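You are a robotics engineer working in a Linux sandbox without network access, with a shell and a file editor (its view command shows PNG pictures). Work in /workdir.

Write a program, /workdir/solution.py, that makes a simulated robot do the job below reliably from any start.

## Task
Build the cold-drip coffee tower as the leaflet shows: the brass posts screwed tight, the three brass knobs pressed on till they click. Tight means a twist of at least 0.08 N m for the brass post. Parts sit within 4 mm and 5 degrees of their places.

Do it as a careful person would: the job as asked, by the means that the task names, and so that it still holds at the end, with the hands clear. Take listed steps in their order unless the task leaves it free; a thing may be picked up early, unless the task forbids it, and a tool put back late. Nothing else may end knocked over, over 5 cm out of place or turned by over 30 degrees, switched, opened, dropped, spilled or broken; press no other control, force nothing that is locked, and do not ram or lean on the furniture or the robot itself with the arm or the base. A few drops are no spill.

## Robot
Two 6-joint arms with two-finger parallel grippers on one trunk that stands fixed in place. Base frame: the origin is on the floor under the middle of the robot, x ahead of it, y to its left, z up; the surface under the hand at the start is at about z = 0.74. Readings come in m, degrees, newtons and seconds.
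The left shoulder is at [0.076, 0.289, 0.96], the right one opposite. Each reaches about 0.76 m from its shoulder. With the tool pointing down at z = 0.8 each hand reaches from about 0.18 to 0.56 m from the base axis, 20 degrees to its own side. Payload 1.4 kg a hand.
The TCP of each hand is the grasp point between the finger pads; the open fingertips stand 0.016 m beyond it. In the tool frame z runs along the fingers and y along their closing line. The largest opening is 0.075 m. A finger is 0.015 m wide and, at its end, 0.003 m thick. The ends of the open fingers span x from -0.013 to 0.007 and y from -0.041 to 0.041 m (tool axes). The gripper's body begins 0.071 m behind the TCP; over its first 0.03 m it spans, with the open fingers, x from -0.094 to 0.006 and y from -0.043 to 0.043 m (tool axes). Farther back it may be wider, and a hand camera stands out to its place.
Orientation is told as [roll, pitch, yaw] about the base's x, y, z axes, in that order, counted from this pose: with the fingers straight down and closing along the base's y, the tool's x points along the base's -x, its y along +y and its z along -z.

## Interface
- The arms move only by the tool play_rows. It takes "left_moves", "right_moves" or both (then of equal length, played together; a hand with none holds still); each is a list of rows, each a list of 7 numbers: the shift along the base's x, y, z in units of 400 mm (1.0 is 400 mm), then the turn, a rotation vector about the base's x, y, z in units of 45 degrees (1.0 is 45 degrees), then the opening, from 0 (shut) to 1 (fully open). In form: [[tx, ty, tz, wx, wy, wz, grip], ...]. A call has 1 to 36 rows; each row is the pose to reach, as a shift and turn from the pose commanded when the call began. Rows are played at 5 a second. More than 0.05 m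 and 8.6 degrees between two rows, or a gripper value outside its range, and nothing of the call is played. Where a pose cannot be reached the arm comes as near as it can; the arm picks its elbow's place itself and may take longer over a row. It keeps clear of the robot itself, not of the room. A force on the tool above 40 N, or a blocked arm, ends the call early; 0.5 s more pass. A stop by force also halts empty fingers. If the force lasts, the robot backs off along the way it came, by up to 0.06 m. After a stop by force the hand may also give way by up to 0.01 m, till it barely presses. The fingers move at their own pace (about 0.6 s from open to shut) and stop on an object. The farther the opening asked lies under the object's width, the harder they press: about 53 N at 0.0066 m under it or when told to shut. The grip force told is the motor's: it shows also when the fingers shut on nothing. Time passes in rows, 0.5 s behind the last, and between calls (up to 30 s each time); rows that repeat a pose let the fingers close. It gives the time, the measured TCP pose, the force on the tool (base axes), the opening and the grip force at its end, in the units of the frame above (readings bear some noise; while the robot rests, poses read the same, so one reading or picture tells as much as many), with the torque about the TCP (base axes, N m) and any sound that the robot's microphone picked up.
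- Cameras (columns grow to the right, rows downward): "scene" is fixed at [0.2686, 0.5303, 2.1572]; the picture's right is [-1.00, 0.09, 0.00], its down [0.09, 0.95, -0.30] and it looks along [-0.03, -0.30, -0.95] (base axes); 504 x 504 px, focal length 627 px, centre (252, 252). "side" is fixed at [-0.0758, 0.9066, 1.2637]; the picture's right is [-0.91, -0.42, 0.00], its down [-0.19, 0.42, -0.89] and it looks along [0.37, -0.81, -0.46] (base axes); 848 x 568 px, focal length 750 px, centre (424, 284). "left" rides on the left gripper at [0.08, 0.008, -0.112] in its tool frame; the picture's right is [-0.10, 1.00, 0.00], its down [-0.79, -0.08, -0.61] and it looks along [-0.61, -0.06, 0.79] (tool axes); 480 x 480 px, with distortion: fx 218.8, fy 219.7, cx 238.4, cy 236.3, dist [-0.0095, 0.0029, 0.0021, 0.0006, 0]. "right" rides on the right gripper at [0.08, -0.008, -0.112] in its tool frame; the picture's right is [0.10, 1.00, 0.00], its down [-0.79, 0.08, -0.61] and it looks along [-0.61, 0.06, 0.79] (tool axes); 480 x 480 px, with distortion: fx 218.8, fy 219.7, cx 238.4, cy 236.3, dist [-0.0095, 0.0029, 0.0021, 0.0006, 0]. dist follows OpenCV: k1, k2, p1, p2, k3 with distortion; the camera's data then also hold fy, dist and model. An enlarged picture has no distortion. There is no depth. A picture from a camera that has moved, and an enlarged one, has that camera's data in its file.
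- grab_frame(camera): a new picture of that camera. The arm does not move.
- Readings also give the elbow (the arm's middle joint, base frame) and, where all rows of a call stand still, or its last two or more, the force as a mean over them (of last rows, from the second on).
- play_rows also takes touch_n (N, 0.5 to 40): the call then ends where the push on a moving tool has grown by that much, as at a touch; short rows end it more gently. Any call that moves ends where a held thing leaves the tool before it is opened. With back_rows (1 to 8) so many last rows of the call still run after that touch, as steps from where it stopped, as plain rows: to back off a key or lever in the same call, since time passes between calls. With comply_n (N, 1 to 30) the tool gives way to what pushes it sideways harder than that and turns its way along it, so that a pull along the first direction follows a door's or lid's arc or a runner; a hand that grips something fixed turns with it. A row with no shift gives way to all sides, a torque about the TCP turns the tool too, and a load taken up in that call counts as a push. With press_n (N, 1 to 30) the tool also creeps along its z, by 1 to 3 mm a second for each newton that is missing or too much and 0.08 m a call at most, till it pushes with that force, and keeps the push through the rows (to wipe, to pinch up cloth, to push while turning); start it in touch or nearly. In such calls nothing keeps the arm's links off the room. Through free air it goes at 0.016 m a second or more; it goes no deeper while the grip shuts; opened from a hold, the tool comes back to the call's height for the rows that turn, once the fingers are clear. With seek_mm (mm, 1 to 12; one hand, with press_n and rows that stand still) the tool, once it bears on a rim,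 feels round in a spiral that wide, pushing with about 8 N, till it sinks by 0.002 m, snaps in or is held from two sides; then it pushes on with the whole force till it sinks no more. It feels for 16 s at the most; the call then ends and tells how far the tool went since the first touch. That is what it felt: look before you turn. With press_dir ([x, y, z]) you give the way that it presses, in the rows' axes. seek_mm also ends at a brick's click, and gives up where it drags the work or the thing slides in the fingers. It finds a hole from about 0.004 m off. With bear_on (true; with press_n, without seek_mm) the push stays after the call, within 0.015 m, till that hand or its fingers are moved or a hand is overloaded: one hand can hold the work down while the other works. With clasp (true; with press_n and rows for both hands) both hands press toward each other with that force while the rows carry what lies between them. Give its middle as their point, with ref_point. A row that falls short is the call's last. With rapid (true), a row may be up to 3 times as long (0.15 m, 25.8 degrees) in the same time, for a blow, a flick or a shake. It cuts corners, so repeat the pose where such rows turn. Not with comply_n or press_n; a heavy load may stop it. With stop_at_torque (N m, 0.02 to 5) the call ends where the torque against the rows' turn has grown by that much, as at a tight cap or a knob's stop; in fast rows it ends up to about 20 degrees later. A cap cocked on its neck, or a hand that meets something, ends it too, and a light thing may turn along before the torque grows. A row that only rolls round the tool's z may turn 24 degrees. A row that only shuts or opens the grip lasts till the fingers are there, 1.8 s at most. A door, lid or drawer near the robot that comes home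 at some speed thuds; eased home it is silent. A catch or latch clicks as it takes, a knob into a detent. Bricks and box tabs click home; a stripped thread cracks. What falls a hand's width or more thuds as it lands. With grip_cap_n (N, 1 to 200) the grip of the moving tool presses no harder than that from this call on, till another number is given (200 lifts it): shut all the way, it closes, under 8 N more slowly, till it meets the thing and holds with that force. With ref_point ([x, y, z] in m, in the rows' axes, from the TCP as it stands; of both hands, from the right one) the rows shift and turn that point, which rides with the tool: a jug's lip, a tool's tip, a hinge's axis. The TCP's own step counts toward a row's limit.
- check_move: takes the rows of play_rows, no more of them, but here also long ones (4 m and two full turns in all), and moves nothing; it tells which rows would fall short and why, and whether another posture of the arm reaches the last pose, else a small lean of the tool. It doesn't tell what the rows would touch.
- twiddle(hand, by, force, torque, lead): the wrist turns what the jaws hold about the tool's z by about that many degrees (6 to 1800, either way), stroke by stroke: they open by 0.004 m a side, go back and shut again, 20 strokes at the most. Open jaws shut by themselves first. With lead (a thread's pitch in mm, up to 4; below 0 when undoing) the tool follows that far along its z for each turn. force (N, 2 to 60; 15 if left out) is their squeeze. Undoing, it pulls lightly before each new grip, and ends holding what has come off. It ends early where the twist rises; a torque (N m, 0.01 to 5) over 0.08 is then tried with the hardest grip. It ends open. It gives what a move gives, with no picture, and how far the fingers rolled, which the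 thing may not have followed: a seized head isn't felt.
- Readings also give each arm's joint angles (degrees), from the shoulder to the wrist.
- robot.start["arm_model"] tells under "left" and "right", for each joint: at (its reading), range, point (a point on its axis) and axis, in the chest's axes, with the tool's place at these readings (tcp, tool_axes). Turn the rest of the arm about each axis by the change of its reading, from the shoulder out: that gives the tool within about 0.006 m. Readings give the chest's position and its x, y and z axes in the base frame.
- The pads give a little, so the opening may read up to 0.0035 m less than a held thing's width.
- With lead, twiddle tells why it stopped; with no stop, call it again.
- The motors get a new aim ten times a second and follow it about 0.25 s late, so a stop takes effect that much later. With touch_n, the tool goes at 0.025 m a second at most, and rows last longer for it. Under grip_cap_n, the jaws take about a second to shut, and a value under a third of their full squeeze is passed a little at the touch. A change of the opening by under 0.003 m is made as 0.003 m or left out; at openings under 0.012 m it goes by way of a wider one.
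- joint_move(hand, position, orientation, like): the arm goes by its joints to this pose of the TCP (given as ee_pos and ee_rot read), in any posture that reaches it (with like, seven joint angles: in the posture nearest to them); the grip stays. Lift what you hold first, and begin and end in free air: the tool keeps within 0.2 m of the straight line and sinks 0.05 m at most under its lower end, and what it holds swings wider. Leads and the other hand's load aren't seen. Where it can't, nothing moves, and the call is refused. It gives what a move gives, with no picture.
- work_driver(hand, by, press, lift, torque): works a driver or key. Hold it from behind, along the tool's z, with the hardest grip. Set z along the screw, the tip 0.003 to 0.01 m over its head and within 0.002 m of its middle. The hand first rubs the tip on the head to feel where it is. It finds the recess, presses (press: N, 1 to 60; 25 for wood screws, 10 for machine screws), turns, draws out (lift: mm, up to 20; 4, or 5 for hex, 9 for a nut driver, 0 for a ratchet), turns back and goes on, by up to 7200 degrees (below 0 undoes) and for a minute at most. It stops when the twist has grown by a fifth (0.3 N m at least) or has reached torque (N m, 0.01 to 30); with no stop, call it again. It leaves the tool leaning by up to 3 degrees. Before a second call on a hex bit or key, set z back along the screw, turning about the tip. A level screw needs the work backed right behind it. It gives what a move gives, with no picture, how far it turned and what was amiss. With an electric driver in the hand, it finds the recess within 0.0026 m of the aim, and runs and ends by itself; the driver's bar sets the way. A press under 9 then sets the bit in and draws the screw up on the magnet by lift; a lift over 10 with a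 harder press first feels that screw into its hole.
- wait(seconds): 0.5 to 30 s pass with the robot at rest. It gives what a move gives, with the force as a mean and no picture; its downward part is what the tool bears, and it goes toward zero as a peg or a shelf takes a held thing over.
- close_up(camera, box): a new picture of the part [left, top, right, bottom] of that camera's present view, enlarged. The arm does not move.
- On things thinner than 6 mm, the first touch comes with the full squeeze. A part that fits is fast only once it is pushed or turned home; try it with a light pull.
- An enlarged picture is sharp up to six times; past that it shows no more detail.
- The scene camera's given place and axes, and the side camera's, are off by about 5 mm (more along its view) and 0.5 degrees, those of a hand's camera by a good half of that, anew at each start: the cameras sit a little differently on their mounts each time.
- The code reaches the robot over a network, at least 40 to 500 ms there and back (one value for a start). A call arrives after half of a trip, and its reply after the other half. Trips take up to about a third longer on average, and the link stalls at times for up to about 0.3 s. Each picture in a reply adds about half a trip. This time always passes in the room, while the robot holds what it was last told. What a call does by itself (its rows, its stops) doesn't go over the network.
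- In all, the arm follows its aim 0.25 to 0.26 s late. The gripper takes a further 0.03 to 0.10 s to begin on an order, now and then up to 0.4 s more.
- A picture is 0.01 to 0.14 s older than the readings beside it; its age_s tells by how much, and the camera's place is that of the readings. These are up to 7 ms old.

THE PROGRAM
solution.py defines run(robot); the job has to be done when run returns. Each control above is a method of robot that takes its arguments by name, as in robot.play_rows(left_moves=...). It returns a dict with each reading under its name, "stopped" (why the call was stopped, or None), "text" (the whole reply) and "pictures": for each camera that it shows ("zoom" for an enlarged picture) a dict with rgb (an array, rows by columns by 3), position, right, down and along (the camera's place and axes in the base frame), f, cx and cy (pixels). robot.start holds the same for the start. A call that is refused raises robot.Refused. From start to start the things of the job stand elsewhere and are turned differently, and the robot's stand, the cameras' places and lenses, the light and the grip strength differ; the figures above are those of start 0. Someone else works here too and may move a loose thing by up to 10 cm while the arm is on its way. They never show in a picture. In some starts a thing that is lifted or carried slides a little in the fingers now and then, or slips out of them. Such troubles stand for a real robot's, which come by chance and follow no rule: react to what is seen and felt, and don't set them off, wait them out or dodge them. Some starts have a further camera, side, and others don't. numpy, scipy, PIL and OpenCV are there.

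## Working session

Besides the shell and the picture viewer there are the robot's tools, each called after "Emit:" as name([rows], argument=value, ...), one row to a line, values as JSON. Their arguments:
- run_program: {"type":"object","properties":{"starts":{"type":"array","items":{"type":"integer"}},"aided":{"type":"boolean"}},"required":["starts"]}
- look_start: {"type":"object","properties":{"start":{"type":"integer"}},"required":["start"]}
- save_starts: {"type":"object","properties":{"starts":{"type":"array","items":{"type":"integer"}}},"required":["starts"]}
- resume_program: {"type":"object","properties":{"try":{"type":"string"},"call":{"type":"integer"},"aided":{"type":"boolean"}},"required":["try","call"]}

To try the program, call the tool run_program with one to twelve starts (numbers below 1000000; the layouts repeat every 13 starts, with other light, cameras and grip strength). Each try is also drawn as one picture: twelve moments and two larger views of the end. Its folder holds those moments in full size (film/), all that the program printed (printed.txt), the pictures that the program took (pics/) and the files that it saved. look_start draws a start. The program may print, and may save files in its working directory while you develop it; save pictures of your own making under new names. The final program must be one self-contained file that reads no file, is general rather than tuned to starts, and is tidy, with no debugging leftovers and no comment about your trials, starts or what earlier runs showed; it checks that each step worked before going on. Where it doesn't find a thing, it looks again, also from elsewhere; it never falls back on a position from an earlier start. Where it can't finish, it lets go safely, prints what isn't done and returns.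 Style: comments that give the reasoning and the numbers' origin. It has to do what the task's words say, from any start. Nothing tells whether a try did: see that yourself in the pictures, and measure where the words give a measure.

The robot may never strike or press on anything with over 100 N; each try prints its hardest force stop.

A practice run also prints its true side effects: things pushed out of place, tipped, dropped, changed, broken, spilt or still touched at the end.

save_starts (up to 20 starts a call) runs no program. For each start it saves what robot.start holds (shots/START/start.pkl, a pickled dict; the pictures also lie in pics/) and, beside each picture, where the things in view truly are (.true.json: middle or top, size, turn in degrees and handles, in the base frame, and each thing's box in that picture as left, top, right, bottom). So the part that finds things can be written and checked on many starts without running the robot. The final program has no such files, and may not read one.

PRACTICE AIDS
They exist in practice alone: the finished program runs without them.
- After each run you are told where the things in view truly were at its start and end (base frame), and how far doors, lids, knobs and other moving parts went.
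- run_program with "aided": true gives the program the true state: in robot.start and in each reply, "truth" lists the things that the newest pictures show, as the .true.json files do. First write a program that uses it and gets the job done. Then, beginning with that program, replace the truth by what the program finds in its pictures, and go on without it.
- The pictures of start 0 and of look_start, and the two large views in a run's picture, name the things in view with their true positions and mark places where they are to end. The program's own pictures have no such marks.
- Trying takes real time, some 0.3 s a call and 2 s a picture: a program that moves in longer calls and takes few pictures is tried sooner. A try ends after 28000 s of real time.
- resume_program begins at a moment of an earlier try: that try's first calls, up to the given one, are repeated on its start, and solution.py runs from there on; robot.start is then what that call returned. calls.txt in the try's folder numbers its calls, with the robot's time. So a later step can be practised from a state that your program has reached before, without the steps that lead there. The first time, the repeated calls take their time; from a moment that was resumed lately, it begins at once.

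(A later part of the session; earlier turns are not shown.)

```bash
cd /workdir; sed -n 1,420p src/f_job.py
```

```text
# ------------------------------------------------------------------- the job

class Handling:
    """How a kind is held and where it goes.  In mm: its width between the pads, the
    fingertips' heights over its underside, the height of its seat over the table, how
    far above that it first meets the tower, and where it rests till it is driven
    home.  In N: the grip and its weight."""

    def __init__(self, width, tips, seat, entry, rest, grip, weight):
        self.width, self.seat, self.entry, self.rest = MM * np.array([width, seat, entry, rest])
        self.tips, self.grip, self.weight = MM * np.array(tips), grip, weight
        self.release = self.width + 9 * MM


# In the leaflet's order.  Glass and thin plastic get a gentle grip, metal and wood the full one.
HANDLING = {KIT[name]: Handling(*figures) for name, figures in {
    "brass post": (15, (52, 66), 18, 11, 4, 200, 1.4),
    "carafe": (58, (33,), 18, 5, 0, 28, 0.7),
    "dark shelf": (22, (2,), 108, 22, 0, 200, 0.4),
    "cup": (56, (30,), 100, 18, 0, 28, 0.5),
    "screen": (13, (7, 12), 136, 12, 0, 200, 0.2),
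    "black post": (15, (36, 50), 118, 12, 0, 200, 0.5),
    "pale shelf": (27, (2,), 190, 18, 0, 200, 0.4),
    "knob": (18, (4.5, 8), 200, 8, 3, 200, 0.3),
    "tank": (58, (52,), 182, 16, 0, 28, 0.5),
    "lid": (18, (16,), 253, 7, 0, 200, 0.2)}.items()}
# A part that has tumbled is this wide (mm) at these heights on its axis, where it may be taken.
# From this lean (degrees) it falls upright by itself, with a good margin.
RIGHTING = {KIT[name]: (width * MM, MM * np.array(heights), lean * DEG) for name, (width, heights, lean) in {
    "brass post": (15, (20, 45, 70), 0), "black post": (15, (18, 38, 58), 0), "knob": (18, (12.5,), 15),
    "carafe": (58, (32,), 12), "cup": (56, (33,), 12), "tank": (58, (48,), 6),
    "screen": (47, (1,), 50), "lid": (58, (9,), 48)}.items()}
BASE, BRASS_POST, KNOB = KIT["base"], KIT["brass post"], KIT["knob"]
INSETS = ("carafe", "cup", "screen", "tank", "lid")
PAD = MM * np.array([-2, 0, 8])  # where the pads hold a part's axis, in tool axes
TIP = MM * np.array([4.5, 0, 17.2])  # the fingertips' foremost corner
# At full reach only a narrow band of tilts is left before the camera would meet the table.
TILTS, WIDE_TILTS = DEG * np.r_[-30:46:7.5, 48:61:2], DEG * np.arange(-60, 76, 5)
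SKEWS = DEG * np.arange(-20, 21, 10)  # what the open fingers have room for
# Aims (outward, aside) for one go after the other.  A part that lands short slides outward and in.
SEARCH = MM * np.array([(-0.6, 0), (-0.6, 0), (-2.2, 0), (1, 0), (-1, 1.3), (-1, -1.3), (-3.5, 0), (2.5, 0),
                        (1, 1.3), (1, -1.3), (-2.5, 1.3), (-2.5, -1.3)])


class Part:
    def __init__(self, kind, T):
        self.kind, self.T = kind, T
        self.fast = kind not in (BRASS_POST, KNOB)  # these must be screwed or pressed home
        self.screwed = 0.0  # angle that it was turned by on its stud
        self.missed = False  # whether the last look for it in the tower failed

    def width(self):
        return RIGHTING[self.kind][0] if tumbled(self.T) else HANDLING[self.kind].width

    def grasps(self):
        """(cost, family of grasps) for all ways to take it as it rests; a low, steep grasp is best."""
        kind, T = self.kind, self.T
        if not tumbled(T):
            return [(slant(tilt) + 0.4 * k, family) for tilt, (k, tip) in product(TILTS, enumerate(HANDLING[kind].tips))
                    for family in grasps(kind, tilt, tip)]
        # The fingers close level, 2.5 mm over the table at the least, and across its axis or nearly.
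        floor = apply(T, kind.hull)[:, 2].min() + 2.5 * MM
        ways = YAWS if T[2, 2] < -0.9 else np.arctan2(T[1, 2], T[0, 2]) + np.r_[SKEWS, SKEWS + np.pi]
        return [(slant(tilt), inv(T) @ tool_pose((x, y, max(z, floor + overhang(tilt))), half, tilt) @ pose(-PAD))
                for x, y, z in apply(T, np.outer(RIGHTING[kind][1], UP))
                for tilt in WIDE_TILTS for half in np.split(ways, 2)]


class Hold:
    """A part in a hand: its width there, the lean at which it rested, and its
    pose in tool axes, as it was taken and as it was last seen."""

    def __init__(self, arm, part, H):
        self.arm, self.part, self.width, self.taken, self.H = arm, part, part.width(), H, H
        self.lean, self.shape = lean_of(part.T) * tumbled(part.T), part.kind.look(part.T).shape

    def empty(self):
        return self.arm.width < self.width - 6 * MM

    def rise(self, T=np.eye(4)):
        return rise_of(self.part.kind, inv(self.H), T)

    def leeway(self):
        """The pads fix it across their faces; it may sink and swing between them."""
        to_part = inv(self.taken)
        across = unit(np.cross(to_part[:3, 1], UP))
        R, pad = np.c_[across, np.cross(UP, across), UP], apply(to_part, PAD)
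        spreads = [1 * MM, 0.4 * MM, 3 * MM, 0.8 * DEG, 2 * DEG, 1.5 * DEG if self.part.kind.plate else 1e-4]
        return np.block([[R, np.cross(pad, R.T).T], [0 * R, R]]) * spreads


def outline(kind, T, margin=0.0):
    """Points round a part."""
    return apply(T, np.vstack([circle(kind.radius + margin, z, 16)[0] for z in (-margin, kind.height + margin)]))


def opening_for(width):
    return min(width + 15 * MM, FULL - 2 * MM)


def slant(tilt):
    """The cost of a tilt; a slight one gives the camera the best view."""
    return (tilt / (45 * DEG) - 0.3) ** 2


def overhang(tilt):
    """How far the fingertips reach below the pads' middle."""
    return -apply(tool_pose((0, 0, 0), 0.0, tilt), finger_points(0) - PAD)[:, 2].min()


def grasps(kind, tilt, tip):
    """Tool poses in an upright part's axes, in families whose members are alike by its symmetry."""
    up = (tip + overhang(tilt)) * UP
    if not kind.plate:
        return [tool_pose(up, YAWS, tilt) @ pose(-PAD)]
    # One finger goes into the shelf's hole, the other onto the middle of a side (45 mm out).
    sides = DEG * np.array([60, 180, 300])
    web = (45 * MM - HANDLING[kind].width / 2) * heading(sides) + up
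    return [tool_pose(web, sides + way, tilt) @ pose(-PAD) for way in (90 * DEG, -90 * DEG)]


def squared(grasp, T):
    """A round part's pose in tool axes once the pads, closing at `grasp`, have centred and squared it.
    Its axes are spun so that x points down as it rests at T, or else away from the hand."""
    H, height = inv(grasp), apply(grasp, PAD)[2]
    axis = unit(H[:3, 2] * (1, 0, 1))
    x = np.cross((0, 1, 0), axis)
    x *= np.copysign(1, x @ (UP - 9 * (T @ grasp)[2, :3]))
    return pose(apply(H, height * UP) * (1, 0, 1) - height * axis, np.c_[x, np.cross(axis, x), axis])


def rise_of(kind, grasp, T=np.eye(4)):
    """How far the hand must go up for its fingertips to pass over a part that rests as at T."""
    return max(apply(T, kind.hull)[:, 2].max() - apply(T @ grasp, finger_points(0))[:, 2].min(), 0.01) + 0.015


def rests(kind, spots, lean=0.0):
    """Poses for a part at each of these spots, turned all ways."""
    return spots[..., None, :, :] @ upright(yaw=CORNER_TURNS if kind.plate else YAWS) @ kind.resting(lean)


class Job:
    def __init__(self, robot):
        self.robot = robot
        self.arms = [Arm(robot, "left"), Arm(robot, "right")]
        self.base = None  # the tower's pose
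        self.built = [(BASE, np.zeros(3))]  # kinds and their places in the tower
        self.loose = []
        self.stands = np.full(CELLS, TABLE)
        self.rack = []  # where posts stood
        self.shift = np.zeros(3)  # of the robot in the scene camera's reckoning, which all poses share
        self.area = None  # bounds of what is surely table
        self.vain = []  # where a part was looked for in vain
        self.fallen = set()  # kinds of which one went astray, and may have tumbled
        self.held = None
        self.pending = None  # the part that was let go at its place but is not finished
        self.surveys = 0
        self.last = None  # the arm that worked last

    # What stands where

    def tower(self):
        return [] if self.base is None else [(kind, self.base @ pose(at)) for kind, at in self.built]

    def things(self, without=None):
        return self.tower() + [(part.kind, part.T) for part in self.loose if part is not without]

    def room(self, arm, without=None):
        ground = self.stands.astype(np.float32)

        def column(a, b, radius, top):
            patch = np.zeros(CELLS, np.float32)
            ends = (tuple(int(k) for k in cell(np.asarray(p) + self.shift)[::-1]) for p in (a, b))
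            np.maximum(ground, cv2.line(patch, *ends, top, round(2 * radius / CELL)), out=ground)
        # The robot's platform and mast, the shoulder, and the parked other arm.
        (x, right), (_, left) = (cell(self.shift + PLATFORM * (1, side, 0)) for side in (-1, 1))
        ground[:x, right:left] = PLATFORM[2]
        other = self.arms[arm is self.arms[0]]
        column((0, 0, 0), (0, 0, 0), 0.04, 2.0)
        column(arm.shoulder, arm.shoulder, 0.06, 1.0)
        column(other.shoulder, self.parking(other)[:3, 3], 0.06, 2.0)
        for spot in self.rack:
            column(spot - self.shift, spot - self.shift, 0.034, TABLE + RACK_TOP + 0.01)
        return Room(ground, self.things(without))

    def tower_shape(self, without=INSETS):
        """As far as it is built; as a rule without the parts that sit in it with play."""
        shape = Shape()
        for kind, at in self.built:
            if kind.name not in without:
                shape.add(kind.shape, at)
        return shape

    def tower_kind(self):
        """The tower as one thing to search for; its top plate gives the colour."""
        if len(self.built) == 1:
            return BASE
        top, at = [(kind, at) for kind, at in self.built if kind.plate][-1]
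        kind = Kind("base", self.tower_shape(()), 82, 29, top.colour, [(38, (at[2] + top.probes[0, 2]) / MM)])
        kind.period = 2 * np.pi
        return kind

    def lacking(self):
        """How many of each kind are not in the tower yet."""
        counts = {kind: kind.count - sum(other is kind for other, _ in self.built) for kind in KIT.values()}
        return {kind: count for kind, count in counts.items() if count}

    def due(self):
        """The kind that the leaflet asks for next, if any."""
        return next((kind for kind in HANDLING if kind in self.lacking()), None)

    def places(self, kind):
        """A kind's free places in the tower.  The far corner comes first, so that
        the hand need not reach over a done one."""
        places = (CORNERS if kind.count > 1 else np.zeros((1, 3))) + HANDLING[kind].seat * UP
        places = [at for at in places if all(other is not kind or norm(at - used) > MM for other, used in self.built)]
        return sorted(places, key=lambda at: -apply(self.base, at)[0])

    # Getting about

    def parking(self, arm):
        """Out to the side, clear of the other arm and of the scene camera's view."""
        side = np.sign(arm.shoulder[1]) * 80 * DEG
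        return tool_pose(arm.shoulder + 0.2 * heading(side) + 0.99 * UP, side, 0.0)

    def parked(self, arm):
        return norm(arm.tool()[:3, 3] - self.parking(arm)[:3, 3]) < 0.05

    def park(self, arm):
        if not self.parked(arm):
            self.travel(arm, self.parking(arm), alone=False)

    def travel(self, arm, goal, opening=None, alone=True):
        """Go to a pose over and round what stands in the way."""
        if alone:
            self.park(self.arms[arm is self.arms[0]])
        q, slack = arm.solve(goal)
        part = self.held.part if self.held and self.held.arm is arm else None
        load = np.zeros((0, 3)) if part is None else outline(part.kind, self.held.H)
        way, gap = self.room(arm, part).route(arm, q, max(arm.width, opening or 0), load)
        LOG('travel', arm.side, goal[:3, 3] * 1e3, 'gap', gap * 1e3, 'slack', slack / DEG)
        if slack < -DEG or gap < 0:
            raise Trouble(f"the {arm.side} hand has no clear way to {goal[:3, 3].round(2)}")
        path = [arm.q]
        for q in way:
            # Each leg starts and ends gently, as the soft joints would cut a fast corner.
            length = max(norm(arm.tool(q)[:3, 3] - arm.tool(path[-1])[:3, 3]) / 0.03, abs(q - path[-1]).max() / (6 * DEG))
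            if length > 0.01:
                share = (1 - np.cos(np.linspace(0, np.pi, 4 + int(1.2 * length))[1:])) / 2
                path += list(path[-1] + np.outer(share, q - path[-1]))
        if len(path) > 1 and not arm.trace(path[1:], opening):
            if arm.hitch != "out of reach" or norm(offset(arm.tool(), goal)[:3]) > 0.012:
                arm.barred.append(q)
                raise Trouble(f"the {arm.side} arm did not get there: {arm.hitch}")
        elif arm.astray():
            LOG('!! ASTRAY', (arm.command - arm.q) / DEG)
            arm.jump(arm.command)

    def visit(self, arm, tools):
        """Go with an open hand to the first of these poses that is easy and well clear."""
        q, slack = arm.solve(tools)
        good = (slack > 5 * DEG) & (self.room(arm).clearance(arm, q, FULL) > 0.025) & (tools[:, 2, 3] > 0.87)
        if good.any():
            self.travel(arm, tools[good.argmax()], FULL)
        return good.any()

    # Looking round

    def scene_sights(self):
        """Enlarged pictures of the table, each with the patches to search in it."""
        for arm in self.arms:
            self.park(arm)
        lens, sights = View(self.robot.start["pictures"]["scene"]), []
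        for patches in PATCHES.reshape(2, 2, 4, 2, 3).swapaxes(1, 2).reshape(8, 4, 3):
            points = apply(inv(lens.pose), patches.mean(0) + box((-180, 180), (-180, 180), (0, 100), (2, 2, 2)))
            patches = patches[lens.uncovered(apply(inv(lens.pose), patches))]
            if len(patches):
                reply = self.robot.close_up(camera="scene", box=frame(lens, points))
                sights.append((View(reply["pictures"]["zoom"]), patches))
        return sights

    def hand_sights(self, arm):
        """The same from three high poses of a hand, for its half of the table.  They
        differ from survey to survey, so that a second look sees what the first did not."""
        sights, side = [], np.sign(arm.shoulder[1])
        patches = PATCHES[side * PATCHES[:, 1] > -0.1]
        for bearing, tilt in ((-15, 3), (20, 28), (-35, 28)):
            bearing = side * (bearing + 18 * np.sin(2.3 * self.surveys)) * DEG
            reach, z = np.mgrid[0.28:0.14:-0.03, 1.1:0.97:-0.02].reshape(2, -1, 1)
            if not self.visit(arm, tool_pose(arm.shoulder + reach * heading(bearing) + z * UP, bearing, tilt * DEG)):
                continue
            camera = inv(arm.tool() @ arm.mount)
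            cover = [(finger_shape(FULL), inv(arm.mount)), *((kind.bulk, camera @ T) for kind, T in self.tower())]
            spots = box((-75, 75), (-75, 75), (10, 60), (4, 4, 2))
            shares = np.array([arm.lens.uncovered(apply(camera, patch + spots), cover).mean() for patch in patches])
            sights += [(arm.look(patch + box((-100, 100), (-100, 100), (0, 90), (2, 2, 2))), patch[None])
                       for patch in patches[shares > 0.4]]
            patches = patches[shares < 0.9]
        self.park(arm)
        return sights

    def survey(self, hands=True, tower=False):
        """Find all loose parts anew, and the tower if asked.  Gives the cameras' sights."""
        cameras = [self.scene_sights(), *map(self.hand_sights, self.arms * hands)]
        DUMP(self, f'cams{self.surveys}', [[(v.rgb, v.focal, v.centre, v.pose, p) for v, p in c] for c in cameras])
        self.surveys += hands
        wanted, self.loose = self.lacking(), []
        if self.pending:
            wanted[self.pending.kind] -= 1
            self.loose.append(self.pending)
        wanted, taken = ({self.tower_kind(): 1, **wanted}, []) if tower else (wanted, self.things())
        trials = weigh(cameras, wanted, taken, self.stands, self.fallen, self.vain)
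        for kind, T in choose(trials, wanted, taken, 0.22):
            LOG('found', kind.name, (T @ kind.centre)[:3, 3] * 1e3, 'lean %.0f yaw %.0f' % (lean_of(T) / DEG, np.arctan2(T[1, 2], T[0, 2]) / DEG * tumbled(T)), [(round(t[0], 2), bool(t[3].cover)) for t in trials if t[1] is T])
            if kind.name != "base":
                self.loose.append(Part(kind, T))
            else:  # its corners look alike; each keeps its number
                yaw = 0 if self.base is None else yaw_of(self.base)
                self.base = upright(T[:3, 3], yaw + wrap(yaw_of(T) - yaw, BASE.period))
        return cameras

    def calibrate(self, arm):
        """Learn the arm's errors from pictures of the base, taken in postures that differ widely."""
        sightings, fingers, arm.errors = [], None, 0 * arm.errors
        for yaw, tilt, distance in ((0, 15, 0.27), (-50, 5, 0.24), (50, 5, 0.24), (25, 32, 0.22), (-25, 32, 0.3),
                                    (0, 0, 0.2), (-65, 20, 0.22), (65, 20, 0.22), (0, 45, 0.24)):
            # The base shows 23 degrees above the picture's middle, clear of the fingers.
            more, back = (grid.ravel() for grid in np.mgrid[0:31:10, 0:0.17:0.02])
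            camera = tool_pose(self.base[:3, 3], arm.bearing(self.base[:3, 3]) + yaw * DEG, (tilt + more) * DEG)
            camera = camera @ pose(rotation=arm.mount[:3, :3]) @ pose(np.outer(distance + back, (0, 0.39, -0.92)))
            if not self.visit(arm, camera @ inv(arm.mount)):
                continue
            if fingers is None:
                view, shape = arm.look(apply(arm.tool(), [(0, -0.06, 0.02), (0, 0.06, -0.03)])), finger_shape(arm.width)
                view.cover, shape.solids = [], []
                fingers = view.find(shape, inv(arm.mount), 8 * MM, np.diag(np.repeat([3 * MM, 0.2 * DEG], 3)))
            doubt = 1.0 if len(sightings) < 3 else 0.3
            view = arm.look(outline(BASE, self.base, 0.04 * doubt))
            fit = view.find(BASE.shape, inv(view.pose) @ self.base, 0.05 * doubt,
                            doubt * np.diag(np.repeat([0.015, 3 * DEG], 3)), self.cover(view.pose), count=5)
            if fit.score > 0.55:
                sightings.append((arm.q + arm.play, fit, self.base))
                misfit = arm.calibrate(sightings, fingers)
        if len(sightings) < 4:
            arm.errors = 0 * arm.errors
            self.vain.append((0, self.base, BASE))
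            raise TowerLost(f"the {arm.side} hand's camera does not find the base")
        LOG('calibrated', arm.side, misfit, arm.errors[:3] * 1e3, arm.errors[3:9] / DEG, arm.errors[9:15] * U6, arm.errors[15:])
        q = np.array([sighting[0] for sighting in sightings])
        return (arm.tool(q) - arm.chain(q)[0])[:, :3, 3].mean(0)

    def get_ready(self):
        """Calibrate both arms on the base, then find the parts."""
        self.base = None
        for hands in (False, True):
            if self.base is None:
                self.survey(hands, tower=True)
        if self.base is None:
            raise TowerLost("the base is not to be seen")
        # The readings are right on average, so their mean error is the scene camera's.
        self.shift = np.mean([self.calibrate(arm) for arm in self.arms], axis=0) * (1, 1, 0)
        cameras = self.survey()
        again = choose(detect(cameras[0], {BASE: 1}, [], self.stands), {BASE: 1}, [], 0.45)
        if any(apart(T, self.base) > 6 * MM for _, T in again):
            raise TowerLost("the base was moved during the calibration")
        self.stands = stand_heights(cameras, [T[:3, 3] for _, T in self.things()])
        self.rack = [part.T[:3, 3] for part in self.loose if part.kind.floor > TABLE]
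        self.area = ConvexHull([T[:2, 3] for _, T in self.things()]).equations

    def cover(self, camera, without=None, frame=False):
        """What may hide things from a camera, in its axes; the tower's frame only if asked."""
        things = [(kind.bulk, T) for k, (kind, T) in enumerate(self.things(without))
                  if (frame or k >= len(self.built) or kind.name in INSETS) and apart(T, camera) < 0.4]
        return [(shape, inv(camera) @ T) for shape, T in [*things, (DECK, pose(self.shift))]]

    def viewpoint(self, arm, part, tool):
        """`tool` if the hand's camera sees enough of a part from there, else an easy pose that shows more."""
        def share(tool):
            camera = tool @ arm.mount
            return arm.lens.uncovered(apply(inv(camera) @ part.T, part.kind.hull),
                                      self.cover(camera, part, frame=True)).mean()
        seen = share(tool)
        seen < 0.8 and LOG('  share', seen)
        if seen > 0.5:
            return tool
        centre = (part.T @ part.kind.centre)[:3, 3]
        tools = np.vstack([tool_pose(centre, YAWS[::2], tilt) @ pose(-back * UP)
                           for tilt in WIDE_TILTS[6:-5:3] for back in (0.07, 0.13)])
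        cost = self.room(arm).ease(arm, tools, 0.0, opening_for(part.width()), 0.0)
        return next((tools[k] for k in np.argsort(cost) if cost[k] < 3 and share(tools[k]) > seen + 0.4), tool)

    def locate(self, arm, part):
        """A loose part's pose as the hand's camera sees it now."""
        kind, doubted = part.kind, part.kind in self.fallen and part is not self.pending
        reach = 0.03 if doubted else 0.015
        view = arm.look(outline(kind, part.T, reach))
        cover = self.cover(view.pose, part, frame=True)

        def fit_at(T):
            if tumbled(T):  # it may lean on something
                leeway = leeway_of(kind, reach, 4 * MM, 3 * DEG, 7 * DEG, T)
            else:  # a post may stand on the rack or on the table
                leeway = leeway_of(kind, reach, 3 * MM + (kind.floor - TABLE) / 3, 0.25 * DEG + lean_of(T) / 4, T=T)
            return view.find(kind.look(T).shape, inv(view.pose) @ T, reach, leeway, cover, count=4)
        fit, others = fit_at(part.T), []
        if tumbled(part.T):  # from afar its ends are easily mixed up
            spot = pose((*(part.T @ kind.centre)[:2, 3], TABLE))
            yaws = np.arctan2(part.T[1, 2], part.T[0, 2]) + np.array([0, np.pi])
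            others = [fit_at(spot @ T) for T in [np.eye(4), *kind.tumbles(yaws)]]
            fit = max([fit, *others], key=lambda other: other.score + 0.02 * (other is fit))
        T = view.pose @ fit.T
        SNAP(view, [(kind.look(T).shape, fit.T, cover)], f'locate {kind.name} {fit.score:.2f}')
        LOG('locate', kind.name, round(fit.score, 2), offset(part.T, T) * U6, np.sort([f.score for f in others])[::-1][:6])
        if fit.score < 0.35:
            self.vain.append((fit.score, part.T, kind))
            self.pending = None
            raise Lost(f"the {kind.name} is not where it was")
        return levelled(T) if lean_of(T) < 4 * DEG else T
```

```bash
cd /workdir; sed -n 421,700p src/f_job.py
```

```text
    def sight_tower(self, arm, at, close=None):
        """The tower's pose as the hand's camera sees it round the place `at`.  A wide
        picture tells the distance; a `close` one, if given, sharpens the rest."""
        view = arm.look(apply(self.base, np.vstack([circle(0.08, at[2] + dz, 12)[0] for dz in (-0.02, 0.02)])))
        shape, cover = self.tower_shape(), self.cover(view.pose)

        def fit_at(yaw, reach):
            return view.find(shape, inv(view.pose) @ self.base @ upright(yaw=yaw), reach,
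                             leeway_of(BASE, reach / 2, lean=0.4 * DEG), cover)
        fit, usual = fit_at(0.0, 10 * MM), 0.7 - 0.012 * len(self.built)  # the taller, the more edges are faint
        if fit.score < usual:  # the base is loose, and may have turned or slid
            again = max((fit_at(yaw, 0.03) for yaw in DEG * np.arange(-15, 16, 5)), key=lambda other: other.score)
            LOG('  again', round(fit.score, 2), round(again.score, 2), offset(fit.T, again.T) * U6)
            fit = again if again.score > fit.score + 0.04 else fit
        tower = view.pose @ fit.T
        SNAP(view, [(shape, fit.T, cover)], f'tower {fit.score:.2f}')
        text = f'{fit.score:.2f} {offset(self.base @ pose(at), tower @ pose(at)) * U6}'
        if fit.score < usual - 0.17:
            LOG('  tower', text)
            raise TowerLost("the tower is not where it was")
        if close:
            fit = close.refine(shape, inv(close.pose) @ tower, 2 * fit.leeway, self.cover(close.pose), spans=(1, 0.6, 0.4))
            text += f' close {fit.score:.2f} {offset(tower @ pose(at), close.pose @ fit.T @ pose(at))[:3] * 1e3}'
            tower = close.pose @ fit.T
        LOG('  tower', text)
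        self.base = levelled(tower @ pose(at[2] * UP), TABLE)
        return tower

    def sight_held(self, *points):
        """Fit the held part anew in a picture that also takes in `points`."""
        hold, kind = self.held, self.held.part.kind
        arm = hold.arm
        if hold.empty():
            raise Lost(f"the {kind.name} has slipped from the fingers")
        view = arm.look(np.vstack([outline(kind, arm.tool() @ hold.H, 6 * MM), *points]))
        taken = inv(arm.mount) @ hold.taken
        fit = view.find(hold.shape, taken, 6 * MM, hold.leeway())
        if fit.score < 0.45 or norm(inv(hold.leeway()) @ offset(taken, fit.T)) > 3:  # it has slid
            again = view.find(hold.shape, taken, 20 * MM, 4 * hold.leeway(), count=6)
            if again.score > max(fit.score - 0.02, 0.45):
                fit, hold.taken = again, arm.mount @ again.T
        hold.H, hold.part.T = arm.mount @ fit.T, view.pose @ fit.T
        SNAP(view, [(hold.shape, fit.T, ())], f'held {fit.score:.2f}')
        LOG('  held', kind.name, round(fit.score, 2), offset(hold.taken, hold.H) * U6, 'w %.1f' % (arm.width * 1e3))
        return view

    def sight_seated(self, view, kind, seat, cover):
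        """Fit a part near its seat; pins and holes leave it little play."""
        play = 1.5 * MM if kind.name in INSETS else 0.7 * MM
        return view.find(kind.shape, inv(view.pose) @ seat, 8 * MM, leeway_of(kind, play, 3 * MM, 1.5 * DEG), cover)

    # Planning

    def approach(self, kind, grasp):
        """How far above its seat a part is brought in; the carafe comes down between the posts."""
        return 0.13 if kind.name == "carafe" else max(HANDLING[kind].entry + 0.02, rise_of(kind, grasp))

    def options(self, part):
        """All ways to take a part: (cost, arm, family of grasps, its easiest)."""
        kind, T, found = part.kind, part.T, []
        support = max(apply(T, kind.hull)[:, 2].min(), TABLE)
        for arm in self.arms:
            room = self.room(arm, part)
            for extra, family in part.grasps():
                cost = room.ease(arm, T @ family, rise_of(kind, family[0], T), opening_for(part.width()), support)
                cost += (family[:, 2, 1] / 0.2) ** 2  # for a skew
                found.append((cost.min() + extra, arm, family, family[cost.argmin()]))
        return found

    def plan(self, part, later=None):
        """The easiest way to bring a part toward its place: (cost, arm, grasp in the part's axes, poses
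        on the table to put it down and take it anew, or None).  With `later`, the job as it
        will stand then, the part is only to be put where it will be handy."""
        if tumbled(part.T):
            return self.plan_righting(part)
        kind, handling, options, then = part.kind, HANDLING[part.kind], self.options(part), later or self
        seat = self.base @ pose(then.places(kind)[0])
        support = seat[2, 3] + handling.entry * (not kind.plate)
        rooms = {(job, arm): job.room(arm, part) for job in {self, then} for arm in self.arms}
        puts = [rooms[then, arm].ease(arm, seat @ family, self.approach(kind, grasp), handling.release, support).min()
                for _, arm, family, grasp in options]
        plans = [(np.inf if later else take + put, arm, grasp, None) for (take, arm, _, grasp), put in zip(options, puts)]
        if min(plan[0] for plan in plans) > 2 and len(spots := self.free_spots(part)):
            takes = [option[0] for option in options]
            there = {job: [rooms[job, arm].ease(arm, spots[:, None] @ family, rise_of(kind, grasp),
                                                opening_for(handling.width), TABLE).min(1)
                           if take < min(takes) + 3 or put < min(puts) + 3 else np.full(len(spots), np.inf)
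                           for (take, arm, family, grasp), put in zip(options, puts)] for job in {self, then}}
            onward = np.min([cost + put for cost, put in zip(there[then], puts)], axis=0) + 1.5  # for the extra handling
            plans += [(take + min(cost + onward), arm, grasp, rests(kind, spots[np.argmin(cost + onward)]))
                      for (take, arm, _, grasp), cost in zip(options, there[self])]
        return min(plans, key=lambda plan: plan[0])

    def plan_righting(self, part):
        """The same for a part that has tumbled.  The hand pitches it by a right angle or so and
        puts it down; failing that it only lays it where, and the way round, that will be easy."""
        kind, lean, spots = part.kind, lean_of(part.T), self.free_spots(part)
        goals = [(90 * DEG, 0)] if lean > 160 * DEG else [(0.0, 0), (RIGHTING[kind][2], 0.5)]
        rooms, plans, lays = {arm: self.room(arm, part) for arm in self.arms}, [(np.inf, None, None, None)], []

        def put(arm, H, lean):
            """The cost of each pose at the spots; they serve as well to take it from."""
            rest, poses = kind.resting(lean), rests(kind, spots, lean)
            if apply(rest @ inv(H), finger_points(0))[:, 2].min() < MM:
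                return np.full(poses.shape[:2], np.inf)
            return rooms[arm].ease(arm, poses @ inv(H), rise_of(kind, inv(H), rest), opening_for(part.width()), TABLE)
        if not len(spots):
            return plans[0]
        onward = np.inf
        for take, arm, family, grasp in self.options(part):
            H = squared(grasp if take < np.inf else family[len(family) // 2], part.T)
            cost, goal = min(((put(arm, H, goal) + extra, goal) for goal, extra in goals), key=lambda way: way[0].min())
            plans.append((take + cost.min(), arm, grasp, rests(kind, spots[cost.min(1).argmin()], goal)))
            lays.append((take + 3, arm, grasp, put(arm, H, lean)))
            onward = np.minimum(onward, lays[-1][3] + cost.min())
        poses = rests(kind, spots, lean).reshape(-1, 1, 4, 4)
        plans += [(take + np.min(cost + onward), arm, grasp, poses[np.argmin(cost + onward)])
                  for take, arm, grasp, cost in lays]
        return min(plans, key=lambda plan: plan[0])

    def free_spots(self, part, shun=0.0):
        """Poses on bare table, well apart, amid the places where the parts stood; `shun` m more from the tower."""
        grid, extent = cell_points(5).reshape(-1, 3), part.kind.extent(part.T)
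        grid = grid[(grid[:, :2] @ self.area[:, :2].T + self.area[:, 2]).max(1) < -extent / 2]
        bare = np.uint8(self.room(self.arms[0], part).heights < TABLE + MM)
        free = np.minimum(CELL * cv2.distanceTransform(bare, cv2.DIST_L2, 3)[cell(grid)],
                          norm(grid - self.base[:3, 3], axis=1) - BASE.radius - shun) - extent
        spots = []
        while len(spots) < 14 and free.max() > 0.015:
            spots.append(grid[free.argmax()])
            free[norm(grid - spots[-1], axis=1) < 0.06] = 0
        return upright(np.reshape(spots, (-1, 3)), yaw_of(part.T) * part.kind.plate)

    # Handling

    def descend(self, arm, goal, rise):
        """Take the open hand straight down to `goal` from `rise` above it."""
        arm.vet(goal)
        arm.settle(raised(goal, rise), PAD, 1.5 * MM, tries=3)
        arm.move(goal, 0.06)

    def grip(self, arm, goal, part, force):
        """Settle the open hand at `goal` and close it on a part."""
        error = arm.settle(goal, PAD, 1.0 * MM, height=0.7, tries=6)
        error > 1.5 * MM and LOG('  settle', error * 1e3)
        if error > 5 * MM:
            arm.barred.append(arm.q)
            raise Trouble(f"the fingers do not get round the {part.kind.name}")
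        arm.grip(0, grip_cap_n=force)
        STATUS(arm, '  gripped')
        if abs(arm.width - part.width()) > 5 * MM:
            raise Trouble(f"the fingers did not get the {part.kind.name}")

    def pick(self, part, later=None):
        """Take a part up.  Gives the poses to put it down at, if it cannot go straight to its place."""
        kind, handling = part.kind, HANDLING[part.kind]
        for _ in range(4):
            cost, arm, grasp, poses = self.plan(part, later)
            if cost == np.inf:
                raise Trouble(f"no grasp of the {kind.name} suits both its places")
            LOG('PICK', kind.name, arm.side, 'cost %.2f tilt %.0f' % (cost, np.arcsin(-(part.T @ grasp)[2, 0]) / DEG), part.T[:3, 3] * 1e3, 'lean %.0f' % (lean_of(part.T) / DEG), '' if poses is None else 'to lean %.0f' % (lean_of(poses[0]) / DEG))
            rise = rise_of(kind, grasp, part.T)
            above = raised(part.T @ grasp, rise)
            viewpoint = self.viewpoint(arm, part, above)
            self.travel(arm, viewpoint, opening_for(part.width()))
            before, part.T = part.T, self.locate(arm, part)
            if apart(before, part.T) < 8 * MM and norm(offset(before, part.T)[3:]) < 8 * DEG:
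                break
        else:
            raise Trouble(f"the {kind.name} is seen differently each time")
        if viewpoint is not above:
            self.travel(arm, raised(part.T @ grasp, rise))
        self.descend(arm, part.T @ grasp, rise)
        self.grip(arm, part.T @ grasp, part, handling.grip)
        H = inv(arm.tool()) @ part.T
        if kind.plate:
            H[1, 3] = inv(grasp)[1, 3]  # the closing pads bring it to their middle
        else:
            H = squared(inv(H), part.T)
        self.held, self.pending, part.screwed, arm.load = Hold(arm, part, H), None, 0.0, handling.weight
        arm.move(raised(arm.tool(), rise), 0.05)
        STATUS(arm, '  lifted')
        return poses

    def set_down(self, poses):
        """Put the held part on the table, at the easiest of these poses."""
        hold = self.held
        arm, part, kind = hold.arm, hold.part, hold.part.kind
        self.sight_held()
        rise = max(map(hold.rise, poses[::max(len(poses) - 1, 1)]), default=0)
        cost = self.room(arm, part).ease(arm, poses @ inv(hold.H), rise, opening_for(hold.width), TABLE)
        if cost.min(initial=np.inf) == np.inf:
            raise Trouble(f"there is no room to put the {kind.name} down")
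        spot = poses[cost.argmin()]
        LOG('SET DOWN', kind.name, spot[:3, 3] * 1e3, cost.min(), 'tilt %.0f' % (np.arcsin(-(spot @ inv(hold.H))[2, 0]) / DEG))
        self.travel(arm, raised(spot @ inv(hold.H), rise))
        self.sight_held()
        goal, foot = spot @ inv(hold.H), hold.H[:3, 3]
        arm.vet(goal)
        arm.move(raised(goal, 8 * MM), 0.06)
        arm.settle(raised(goal, 6 * MM), foot, 1.5 * MM, tries=4)
        arm.move(raised(goal, -6 * MM), 0.015)  # heights are known to about 4 mm
        T = arm.tool() @ hold.H
        STATUS(arm, f'  set {offset(spot, T) * U6}')
        if not hold.lean or lean_of(T) < RIGHTING[kind][2] + 12 * DEG:  # it falls upright about its lowest point
            low = kind.hull[apply(T, kind.hull)[:, 2].argmin()]
            T = levelled(upright(apply(T, low), yaw_of(T)) @ pose(-low), TABLE)
        self.let_go(T, opening_for(hold.width))

    def aim(self, seat):
        """The tool pose that puts the held part on `seat` (tower axes)."""
        hold, at = self.held, seat[:3, 3]
        kind = hold.part.kind
        view = self.sight_held(apply(self.base @ seat, circle(kind.radius + 8 * MM, 0, 12)[0]))
        goal = self.sight_tower(hold.arm, at, view) @ seat
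        below, its_place = self.built[-1]
        if kind.name in ("screen", "lid"):  # they go into a part that has play itself
            cover = [(kind.bulk, inv(view.pose) @ hold.part.T), (self.tower_shape(), inv(view.pose) @ goal @ inv(seat))]
            fit = self.sight_seated(view, below, goal @ pose(its_place - at), cover)
            LOG('  into', below.name, round(fit.score, 2), offset(goal @ pose(its_place - at), view.pose @ fit.T) * U6)
            goal[:2, 3] += 0.7 * (apply(view.pose @ fit.T, at - its_place) - goal[:3, 3])[:2]
        return goal @ inv(hold.H)

    def insert(self, at):
        """Bring the held part to its place `at` in the tower."""
        hold = self.held
        arm, kind = hold.arm, hold.part.kind
        handling, approach = HANDLING[kind], self.approach(kind, inv(hold.H))
        self.sight_held()
        seats = rests(kind, pose(at))
        cost = self.room(arm, hold.part).ease(arm, self.base @ seats @ inv(hold.H), approach, handling.release,
                                              TABLE + at[2] + handling.entry * (not kind.plate))
        if cost.min() == np.inf:
            raise Trouble(f"the {kind.name} cannot be set in as it is held")
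        seat = seats[cost.argmin()]
        self.travel(arm, raised(self.base @ seat @ inv(hold.H), approach))
        self.sight_held()
        self.sight_tower(arm, at + 0.1 * UP * (kind.name == "carafe"))
        arm.vet(self.base @ seat @ inv(hold.H))
        arm.move(raised(self.base @ seat @ inv(hold.H), handling.entry + 7 * MM), 0.06)
        for out, side in SEARCH:
            goal = self.aim(seat)
            ahead = arm.bearing(goal[:3, 3])
            if self.lower(goal, out * heading(ahead) + side * heading(ahead + 90 * DEG)):
                return
            arm.move(raised(goal, handling.entry + 5 * MM), 0.04)
        raise Trouble(f"the {kind.name} does not go in")

    def lower(self, goal, aside):
        """One go at bringing the held part down to its seat.  The push stays at a few
        newtons: more would bend the wrist aside, drag the tower or turn the part in the pads."""
        arm, kind, foot = self.held.arm, self.held.part.kind, self.held.H[:3, 3]
        handling = HANDLING[kind]

        def over():
            return apply(arm.tool(), foot) - apply(goal, foot)
        # It starts from where the shoulder's arc meets the entry 3 mm farther down.
        arc = arm.jacobian(arm.q, foot)[:3, 1]
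        arm.settle(pose(aside + 3 * MM * arc / arc[2]) @ raised(goal, handling.entry), foot,
                   lever=0.06 if kind.plate else 0.005, tries=8)
        LOG('  land', (over() - arc / arc[2] * (over()[2] - handling.entry)) @ upright(yaw=arm.bearing(goal[:3, 3]))[:3, :3] * 1e3)
        for depth in (8 * MM, 13 * MM):
            arm.nod(foot, handling.entry - depth - over()[2])
            LOG('   dip', over() @ upright(yaw=arm.bearing(goal[:3, 3]))[:3, :3] * 1e3)
            if over()[2] < handling.entry - 3 * MM:
                break
        else:
            return False
        push = 0.0
        while (here := over())[2] > handling.rest + 1.5 * MM and push < 4:
            # A pin leads a slim part; the others have play and are steered to the middle.
            stay = pose(here * (1, 1, 0) * (kind.count > 1))
            arm.move(raised(stay @ goal, max(here[2] - 8 * MM, handling.rest - 2 * MM)), 0.015, push=push)
            STATUS(arm, f'   down {push} {over() @ upright(yaw=arm.bearing(goal[:3, 3]))[:3, :3] * 1e3}')
            if over()[2] > here[2] - 1.2 * MM:
                push += 2.5 if over()[2] > handling.rest + 3 * MM else np.inf
        return over()[2] < min(handling.rest + 3 * MM, handling.entry - 2.5 * MM)

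    def press(self, arm, heard):
```

```bash
cd /workdir; sed -n 701,960p src/f_job.py
```

```text
        """Push the gripped knob straight down, harder step by step, till more snaps than `heard` are heard."""
        q, start = arm.q, arm.tool()
        for push in range(8, 37, 2):  # the pads hold about 28 N, which takes a command of 36
            if arm.snaps > heard or abs(arm.command - arm.q).max() > BLOCKED or not arm.trace([q] * 2, push=push):
                break
            STATUS(arm, f'  push {push:.0f} lag {abs(arm.command - arm.q).max() / DEG:.1f} {(arm.tool() - start)[:3, 3] * 1e3}')
        arm.move(raised(start, -MM))
        return arm.snaps > heard

    def press_home(self, part, at):
        """Take a knob that stands on its pin anew and press it, in a posture in which the
        soft wrist has a short lever, or two of its joints share it."""
        opening, options = opening_for(part.width()), []
        for arm in self.arms:
            room = self.room(arm, part)
            for tilt in DEG * np.arange(0, 61, 2.5):
                tools = pose(at) @ grasps(KNOB, tilt, 5 * MM)[0]
                weakness = np.maximum(34 - arm.strength(arm.solve(self.base @ tools)[0]), 0)
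                cost = room.ease(arm, self.base @ tools, 0.025, opening, TABLE + at[2]) + weakness / 2 + tilt ** 2
                options.append((cost.min(), arm, tools[cost.argmin()]))
        cost, arm, tool = min(options, key=lambda option: option[0])
        if cost == np.inf:
            raise Trouble("neither hand can press the knob")
        LOG('PRESS HOME', arm.side, cost, np.arcsin(-tool[2, 0]) / DEG)
        self.travel(arm, raised(self.base @ tool, 0.025), opening)
        goal = self.sight_tower(arm, at) @ tool
        self.descend(arm, goal, 0.025)
        self.grip(arm, goal, part, HANDLING[KNOB].grip)
        snapped = self.press(arm, arm.snaps)
        if not snapped:
            arm.barred.append(arm.q)
        arm.grip(opening)
        arm.move(raised(goal, 0.025), 0.05)
        return snapped, arm

    def let_go(self, T, opening):
        """Open the hand over a part that rests at T, and rise clear of it."""
        hold, self.held = self.held, None
        rise = hold.rise(hold.arm.tool() @ hold.H)
        hold.arm.load, hold.part.T = 0.0, T
        hold.arm.grip(opening)
        hold.arm.move(raised(hold.arm.tool(), rise), 0.06)

    def sits(self, arm, at):
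        """Whether the pending part sits at its place; till it is fast it may stand 5 mm proud."""
        part, kind = self.pending, self.pending.kind
        view = arm.look(outline(kind, self.base @ pose(at), 0.012))
        tower = self.sight_tower(arm, at + kind.height / 2 * UP, view)
        cover = [(self.tower_shape(), inv(view.pose) @ tower)]
        fit = self.sight_seated(view, kind, tower @ pose(at), cover)
        if fit.score < 0.35:  # it may lie askew
            fit = view.find(kind.shape, inv(view.pose) @ tower @ pose(at), 0.02,
                            leeway_of(kind, 6 * MM, 8 * MM, 8 * DEG), cover, count=6)
        off = offset(tower @ pose(at), view.pose @ fit.T)
        SNAP(view, [(kind.shape, fit.T, cover)], f'inspect {fit.score:.2f}')
        LOG('INSPECT', kind.name, round(fit.score, 2), off * U6)
        again, part.missed = part.missed, fit.score < 0.35
        if part.missed:  # it is given up only after a second look
            self.pending = None if again else part
            raise (Lost if again else Trouble)(f"the {kind.name} is not seen in the tower")
        part.T = self.base @ pose(at) @ nudge(off)
        return norm(off[:2]) < 3.5 * MM and abs(off[2]) < (3 if part.fast else 8) * MM and norm(off[3:]) < 4 * DEG

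    def tighten(self, part, at):
        """Screw a standing brass post down, clockwise, stroke by stroke."""
        opening, options = opening_for(part.width()), []
        for arm in self.arms:
            room, post = self.room(arm, part), levelled(self.base @ pose(at))
            post = upright(post[:3, 3], arm.bearing(post[:3, 3]) + np.pi)
            for tilt in TILTS:
                family = grasps(BRASS_POST, tilt, 0.062)[0]
                easy = room.ease(arm, post @ family, 0.065, opening, TABLE) < 2
                runs = np.flatnonzero(np.diff(np.r_[0, easy, 0])).reshape(-1, 2)
                options += [(min(b - a, 19) - 8 * abs(tilt - 10 * DEG) + (arm is self.last), arm, tilt, yaw_of(post) + YAWS[[b - 1, a]])
                            for a, b in runs if b - a > 3]
        if not options:
            raise Trouble("neither hand can turn the brass post")
        _, arm, tilt, (first, last) = max(options, key=lambda option: option[0])
        LOG('TIGHTEN', arm.side, tilt / DEG, (first - last) / DEG)
        grasp = grasps(BRASS_POST, tilt, 0.062)[0][0]

        def at_post(tower, yaw):
            return upright(apply(tower, at + 2 * MM * UP), yaw) @ grasp
        self.travel(arm, raised(at_post(self.base, first), 0.065), opening)
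        tower = self.sight_tower(arm, at + 0.03 * UP)
        self.descend(arm, at_post(tower, first), 0.065)
        steps = np.linspace(0, last - first, 2 + int((first - last) / (7.5 * DEG)))[1:]
        tight, most = False, part.screwed + 2400 * DEG
        while part.screwed < most:
            tower = self.sight_tower(arm, at + 0.03 * UP)
            self.grip(arm, at_post(tower, first), part, 30)
            start, centre = arm.tool(), apply(arm.tool(), PAD)
            path = arm.solve(raised(turned(start, centre, steps), steps / (2 * np.pi) * MM))[0]
            # The thread has four turns.  Toward its end the twist is read every 30, then
            # every 15 degrees, as going on with a tight post would turn the loose base.
            done = 0
            while done < len(path):
                piece = path[done:][:2 if part.screwed > 1370 * DEG else 4 if part.screwed > 950 * DEG else None]
                arm.trace(piece, push=1.0)
                done, part.screwed = done + len(piece), part.screwed + abs(steps[0]) * len(piece)
                STATUS(arm, f'  stroke {part.screwed / DEG:.0f} lag {(arm.command - arm.q) / DEG}')
                if arm.moment[2] > 0.15:
                    break
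            # Friction adds 0.08 N m to the reading, rarely 0.14.  So 0.18 in a second,
            # short turn with a firmer grip proves the 0.08 asked for.
            if arm.moment[2] > 0.13 or part.screwed > 1300 * DEG:
                arm.send([arm.command], grip_cap_n=45)
                arm.trace(arm.solve(turned(arm.tool(), centre, DEG * np.array([-2, -4])))[0], push=1.0)
                STATUS(arm, f'  proof lag {(arm.command - arm.q) / DEG}')
                tight = arm.moment[2] > 0.18
            arm.grip(opening)
            if tight:
                break
            back = np.linspace(first + steps[done - 1], first, 2 + len(steps) // 2)[1:]
            arm.trace(arm.solve(at_post(tower, back))[0], rapid=True)
        arm.move(raised(arm.tool(), 0.065), 0.06)
        return tight, arm

    # The steps

    def clear_ahead(self):
        """Move the parts that the grown tower would put out of reach, while it is still low."""
        for part in self.loose:
            later, earlier = copy(self), list(HANDLING)[:list(HANDLING).index(part.kind)]
            later.built = self.built + [(kind, at) for kind in earlier for at in self.places(kind)]
            later.loose = [other for other in self.loose if other.kind not in earlier]
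            then, now = (min(option[0] for option in job.options(part)) for job in (later, self))
            then > 1.5 and LOG('ahead', part.kind.name, then, now)
            if then > max(now + 1.5, 2.2) and self.plan(part, later)[0] < np.inf:
                self.set_down(self.pick(part, later))

    def make_room(self, part):
        """Move a neighbour away that keeps the fingers from a part."""
        for other in sorted(self.loose, key=lambda other: apart(other.T, part.T))[1:4]:
            without = copy(self)
            without.loose = [rest for rest in self.loose if rest is not other]
            if without.plan(part)[0] < np.inf and self.plan(other, self)[0] < np.inf:
                return self.set_down(self.pick(other, self))

    def bring(self, kind, at):
        """Fetch a part of this kind and let go of it at its place.  Gives the arm."""
        parts = [self.pending] if self.pending else [part for part in self.loose if part.kind is kind]
        if not parts:
            self.vain.clear()  # one of those places may have been right after all
            raise Lost(f"no {kind.name} is to be seen")
        cost, part = min(((self.plan(part)[0], part) for part in parts), key=lambda choice: choice[0])
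        if cost == np.inf and not self.pending:
            self.make_room(part)
        for _ in range(5):
            poses = self.pick(part)
            if poses is None:
                break
            self.set_down(poses)
        else:
            raise Trouble(f"the {kind.name} cannot be brought to the tower")
        arm = self.last = self.held.arm
        heard = arm.snaps
        self.insert(at)
        self.pending = part
        if kind is KNOB:
            part.fast = self.press(arm, heard)
        self.let_go(self.base @ pose(at), HANDLING[kind].release)
        return arm

    def return_to(self, at):
        """Bring a hand over the pending part, to look at it.  Gives the arm."""
        part = self.pending
        part.T = self.base @ pose(at)
        cost, arm, _, grasp = min(self.options(part), key=lambda option: option[0])
        if cost == np.inf:
            raise Trouble(f"neither hand gets to the {part.kind.name}")
        self.travel(arm, raised(part.T @ grasp, rise_of(part.kind, grasp)), opening_for(part.width()))
        return arm

    def fit_part(self, kind, at):
        """One step of the leaflet, or what a setback has left of it."""
        if not (self.pending and self.sits(self.return_to(at), at)):
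            if not self.sits(self.bring(kind, at), at):
                raise Trouble(f"the {kind.name} does not sit right")
        part = self.pending
        if not part.fast:
            part.fast, arm = (self.tighten if kind is BRASS_POST else self.press_home)(part, at)
            if not (self.sits(arm, at) and part.fast):
                part.fast = False
                raise Trouble(f"the {kind.name} does not get fast")
        self.loose.remove(part)
        self.built.append((kind, at))
        self.pending = None

    def free_hands(self, trouble=None):
        """After a setback: draw the hand back, and put down what it still holds."""
        hold = self.held
        if hold and hold.empty():
            part, self.held, hold.arm.load = hold.part, None, 0.0
            self.fallen.add(part.kind)
            # What falls from just over its place may well have landed on it.
            seat = self.base @ pose(self.places(part.kind)[0])
            if part.kind is self.due() and apart(hold.arm.tool() @ hold.H, seat) < 0.015:
                self.pending = part
            else:
                self.loose.remove(part)
        for arm in self.arms:
            if not self.parked(arm):
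                arm.relax()
                if arm.opening == 0 and not self.held:
                    arm.grip(min(arm.width + 9 * MM, FULL))
                if self.room(arm).clearance(arm, arm.q, arm.width) < 0.02:
                    arm.move(raised(arm.tool(), 0.065), 0.05)
        if self.held:
            self.pending, spots = None, self.free_spots(hold.part, 0.1 * isinstance(trouble, TowerLost))
            poses = np.stack([rests(hold.part.kind, spots, lean) for lean in {0.0, hold.lean}])
            self.set_down(poses.reshape(-1, 4, 4))

    def persist(self, step):
        """Do a step; after a setback put things in order and try again, seven times at most."""
        trouble, doubt = None, None
        for _ in range(8):
            try:
                if trouble:
                    self.free_hands(trouble)
                if doubt and self.area is not None:
                    self.fallen.add(self.due())
                    self.survey(tower=isinstance(doubt, TowerLost))
                doubt = None
                return step()
            except Trouble as error:
                LOG('!! SETBACK', repr(error))
                trouble = error
                if isinstance(error, Lost) and not isinstance(doubt, TowerLost):
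                    doubt = error
        raise trouble

    def work(self):
        for arm in self.arms:
            arm.jump(arm.solve(self.parking(arm))[0])
        self.persist(self.get_ready)
        self.persist(self.clear_ahead)
        self.build()

    def build(self):
        while kind := self.due():
            CHECKPOINT(self, f'{len(self.built):02d}')
            at = self.places(kind)[0]
            self.persist(lambda: self.fit_part(kind, at))

    def leave(self):
        """End with empty hands, clear of the tower."""
        try:
            self.persist(lambda: (self.free_hands(), *map(self.park, self.arms)))
        except Trouble as trouble:
            print(f"The hands could not be cleared: {trouble}.")
```

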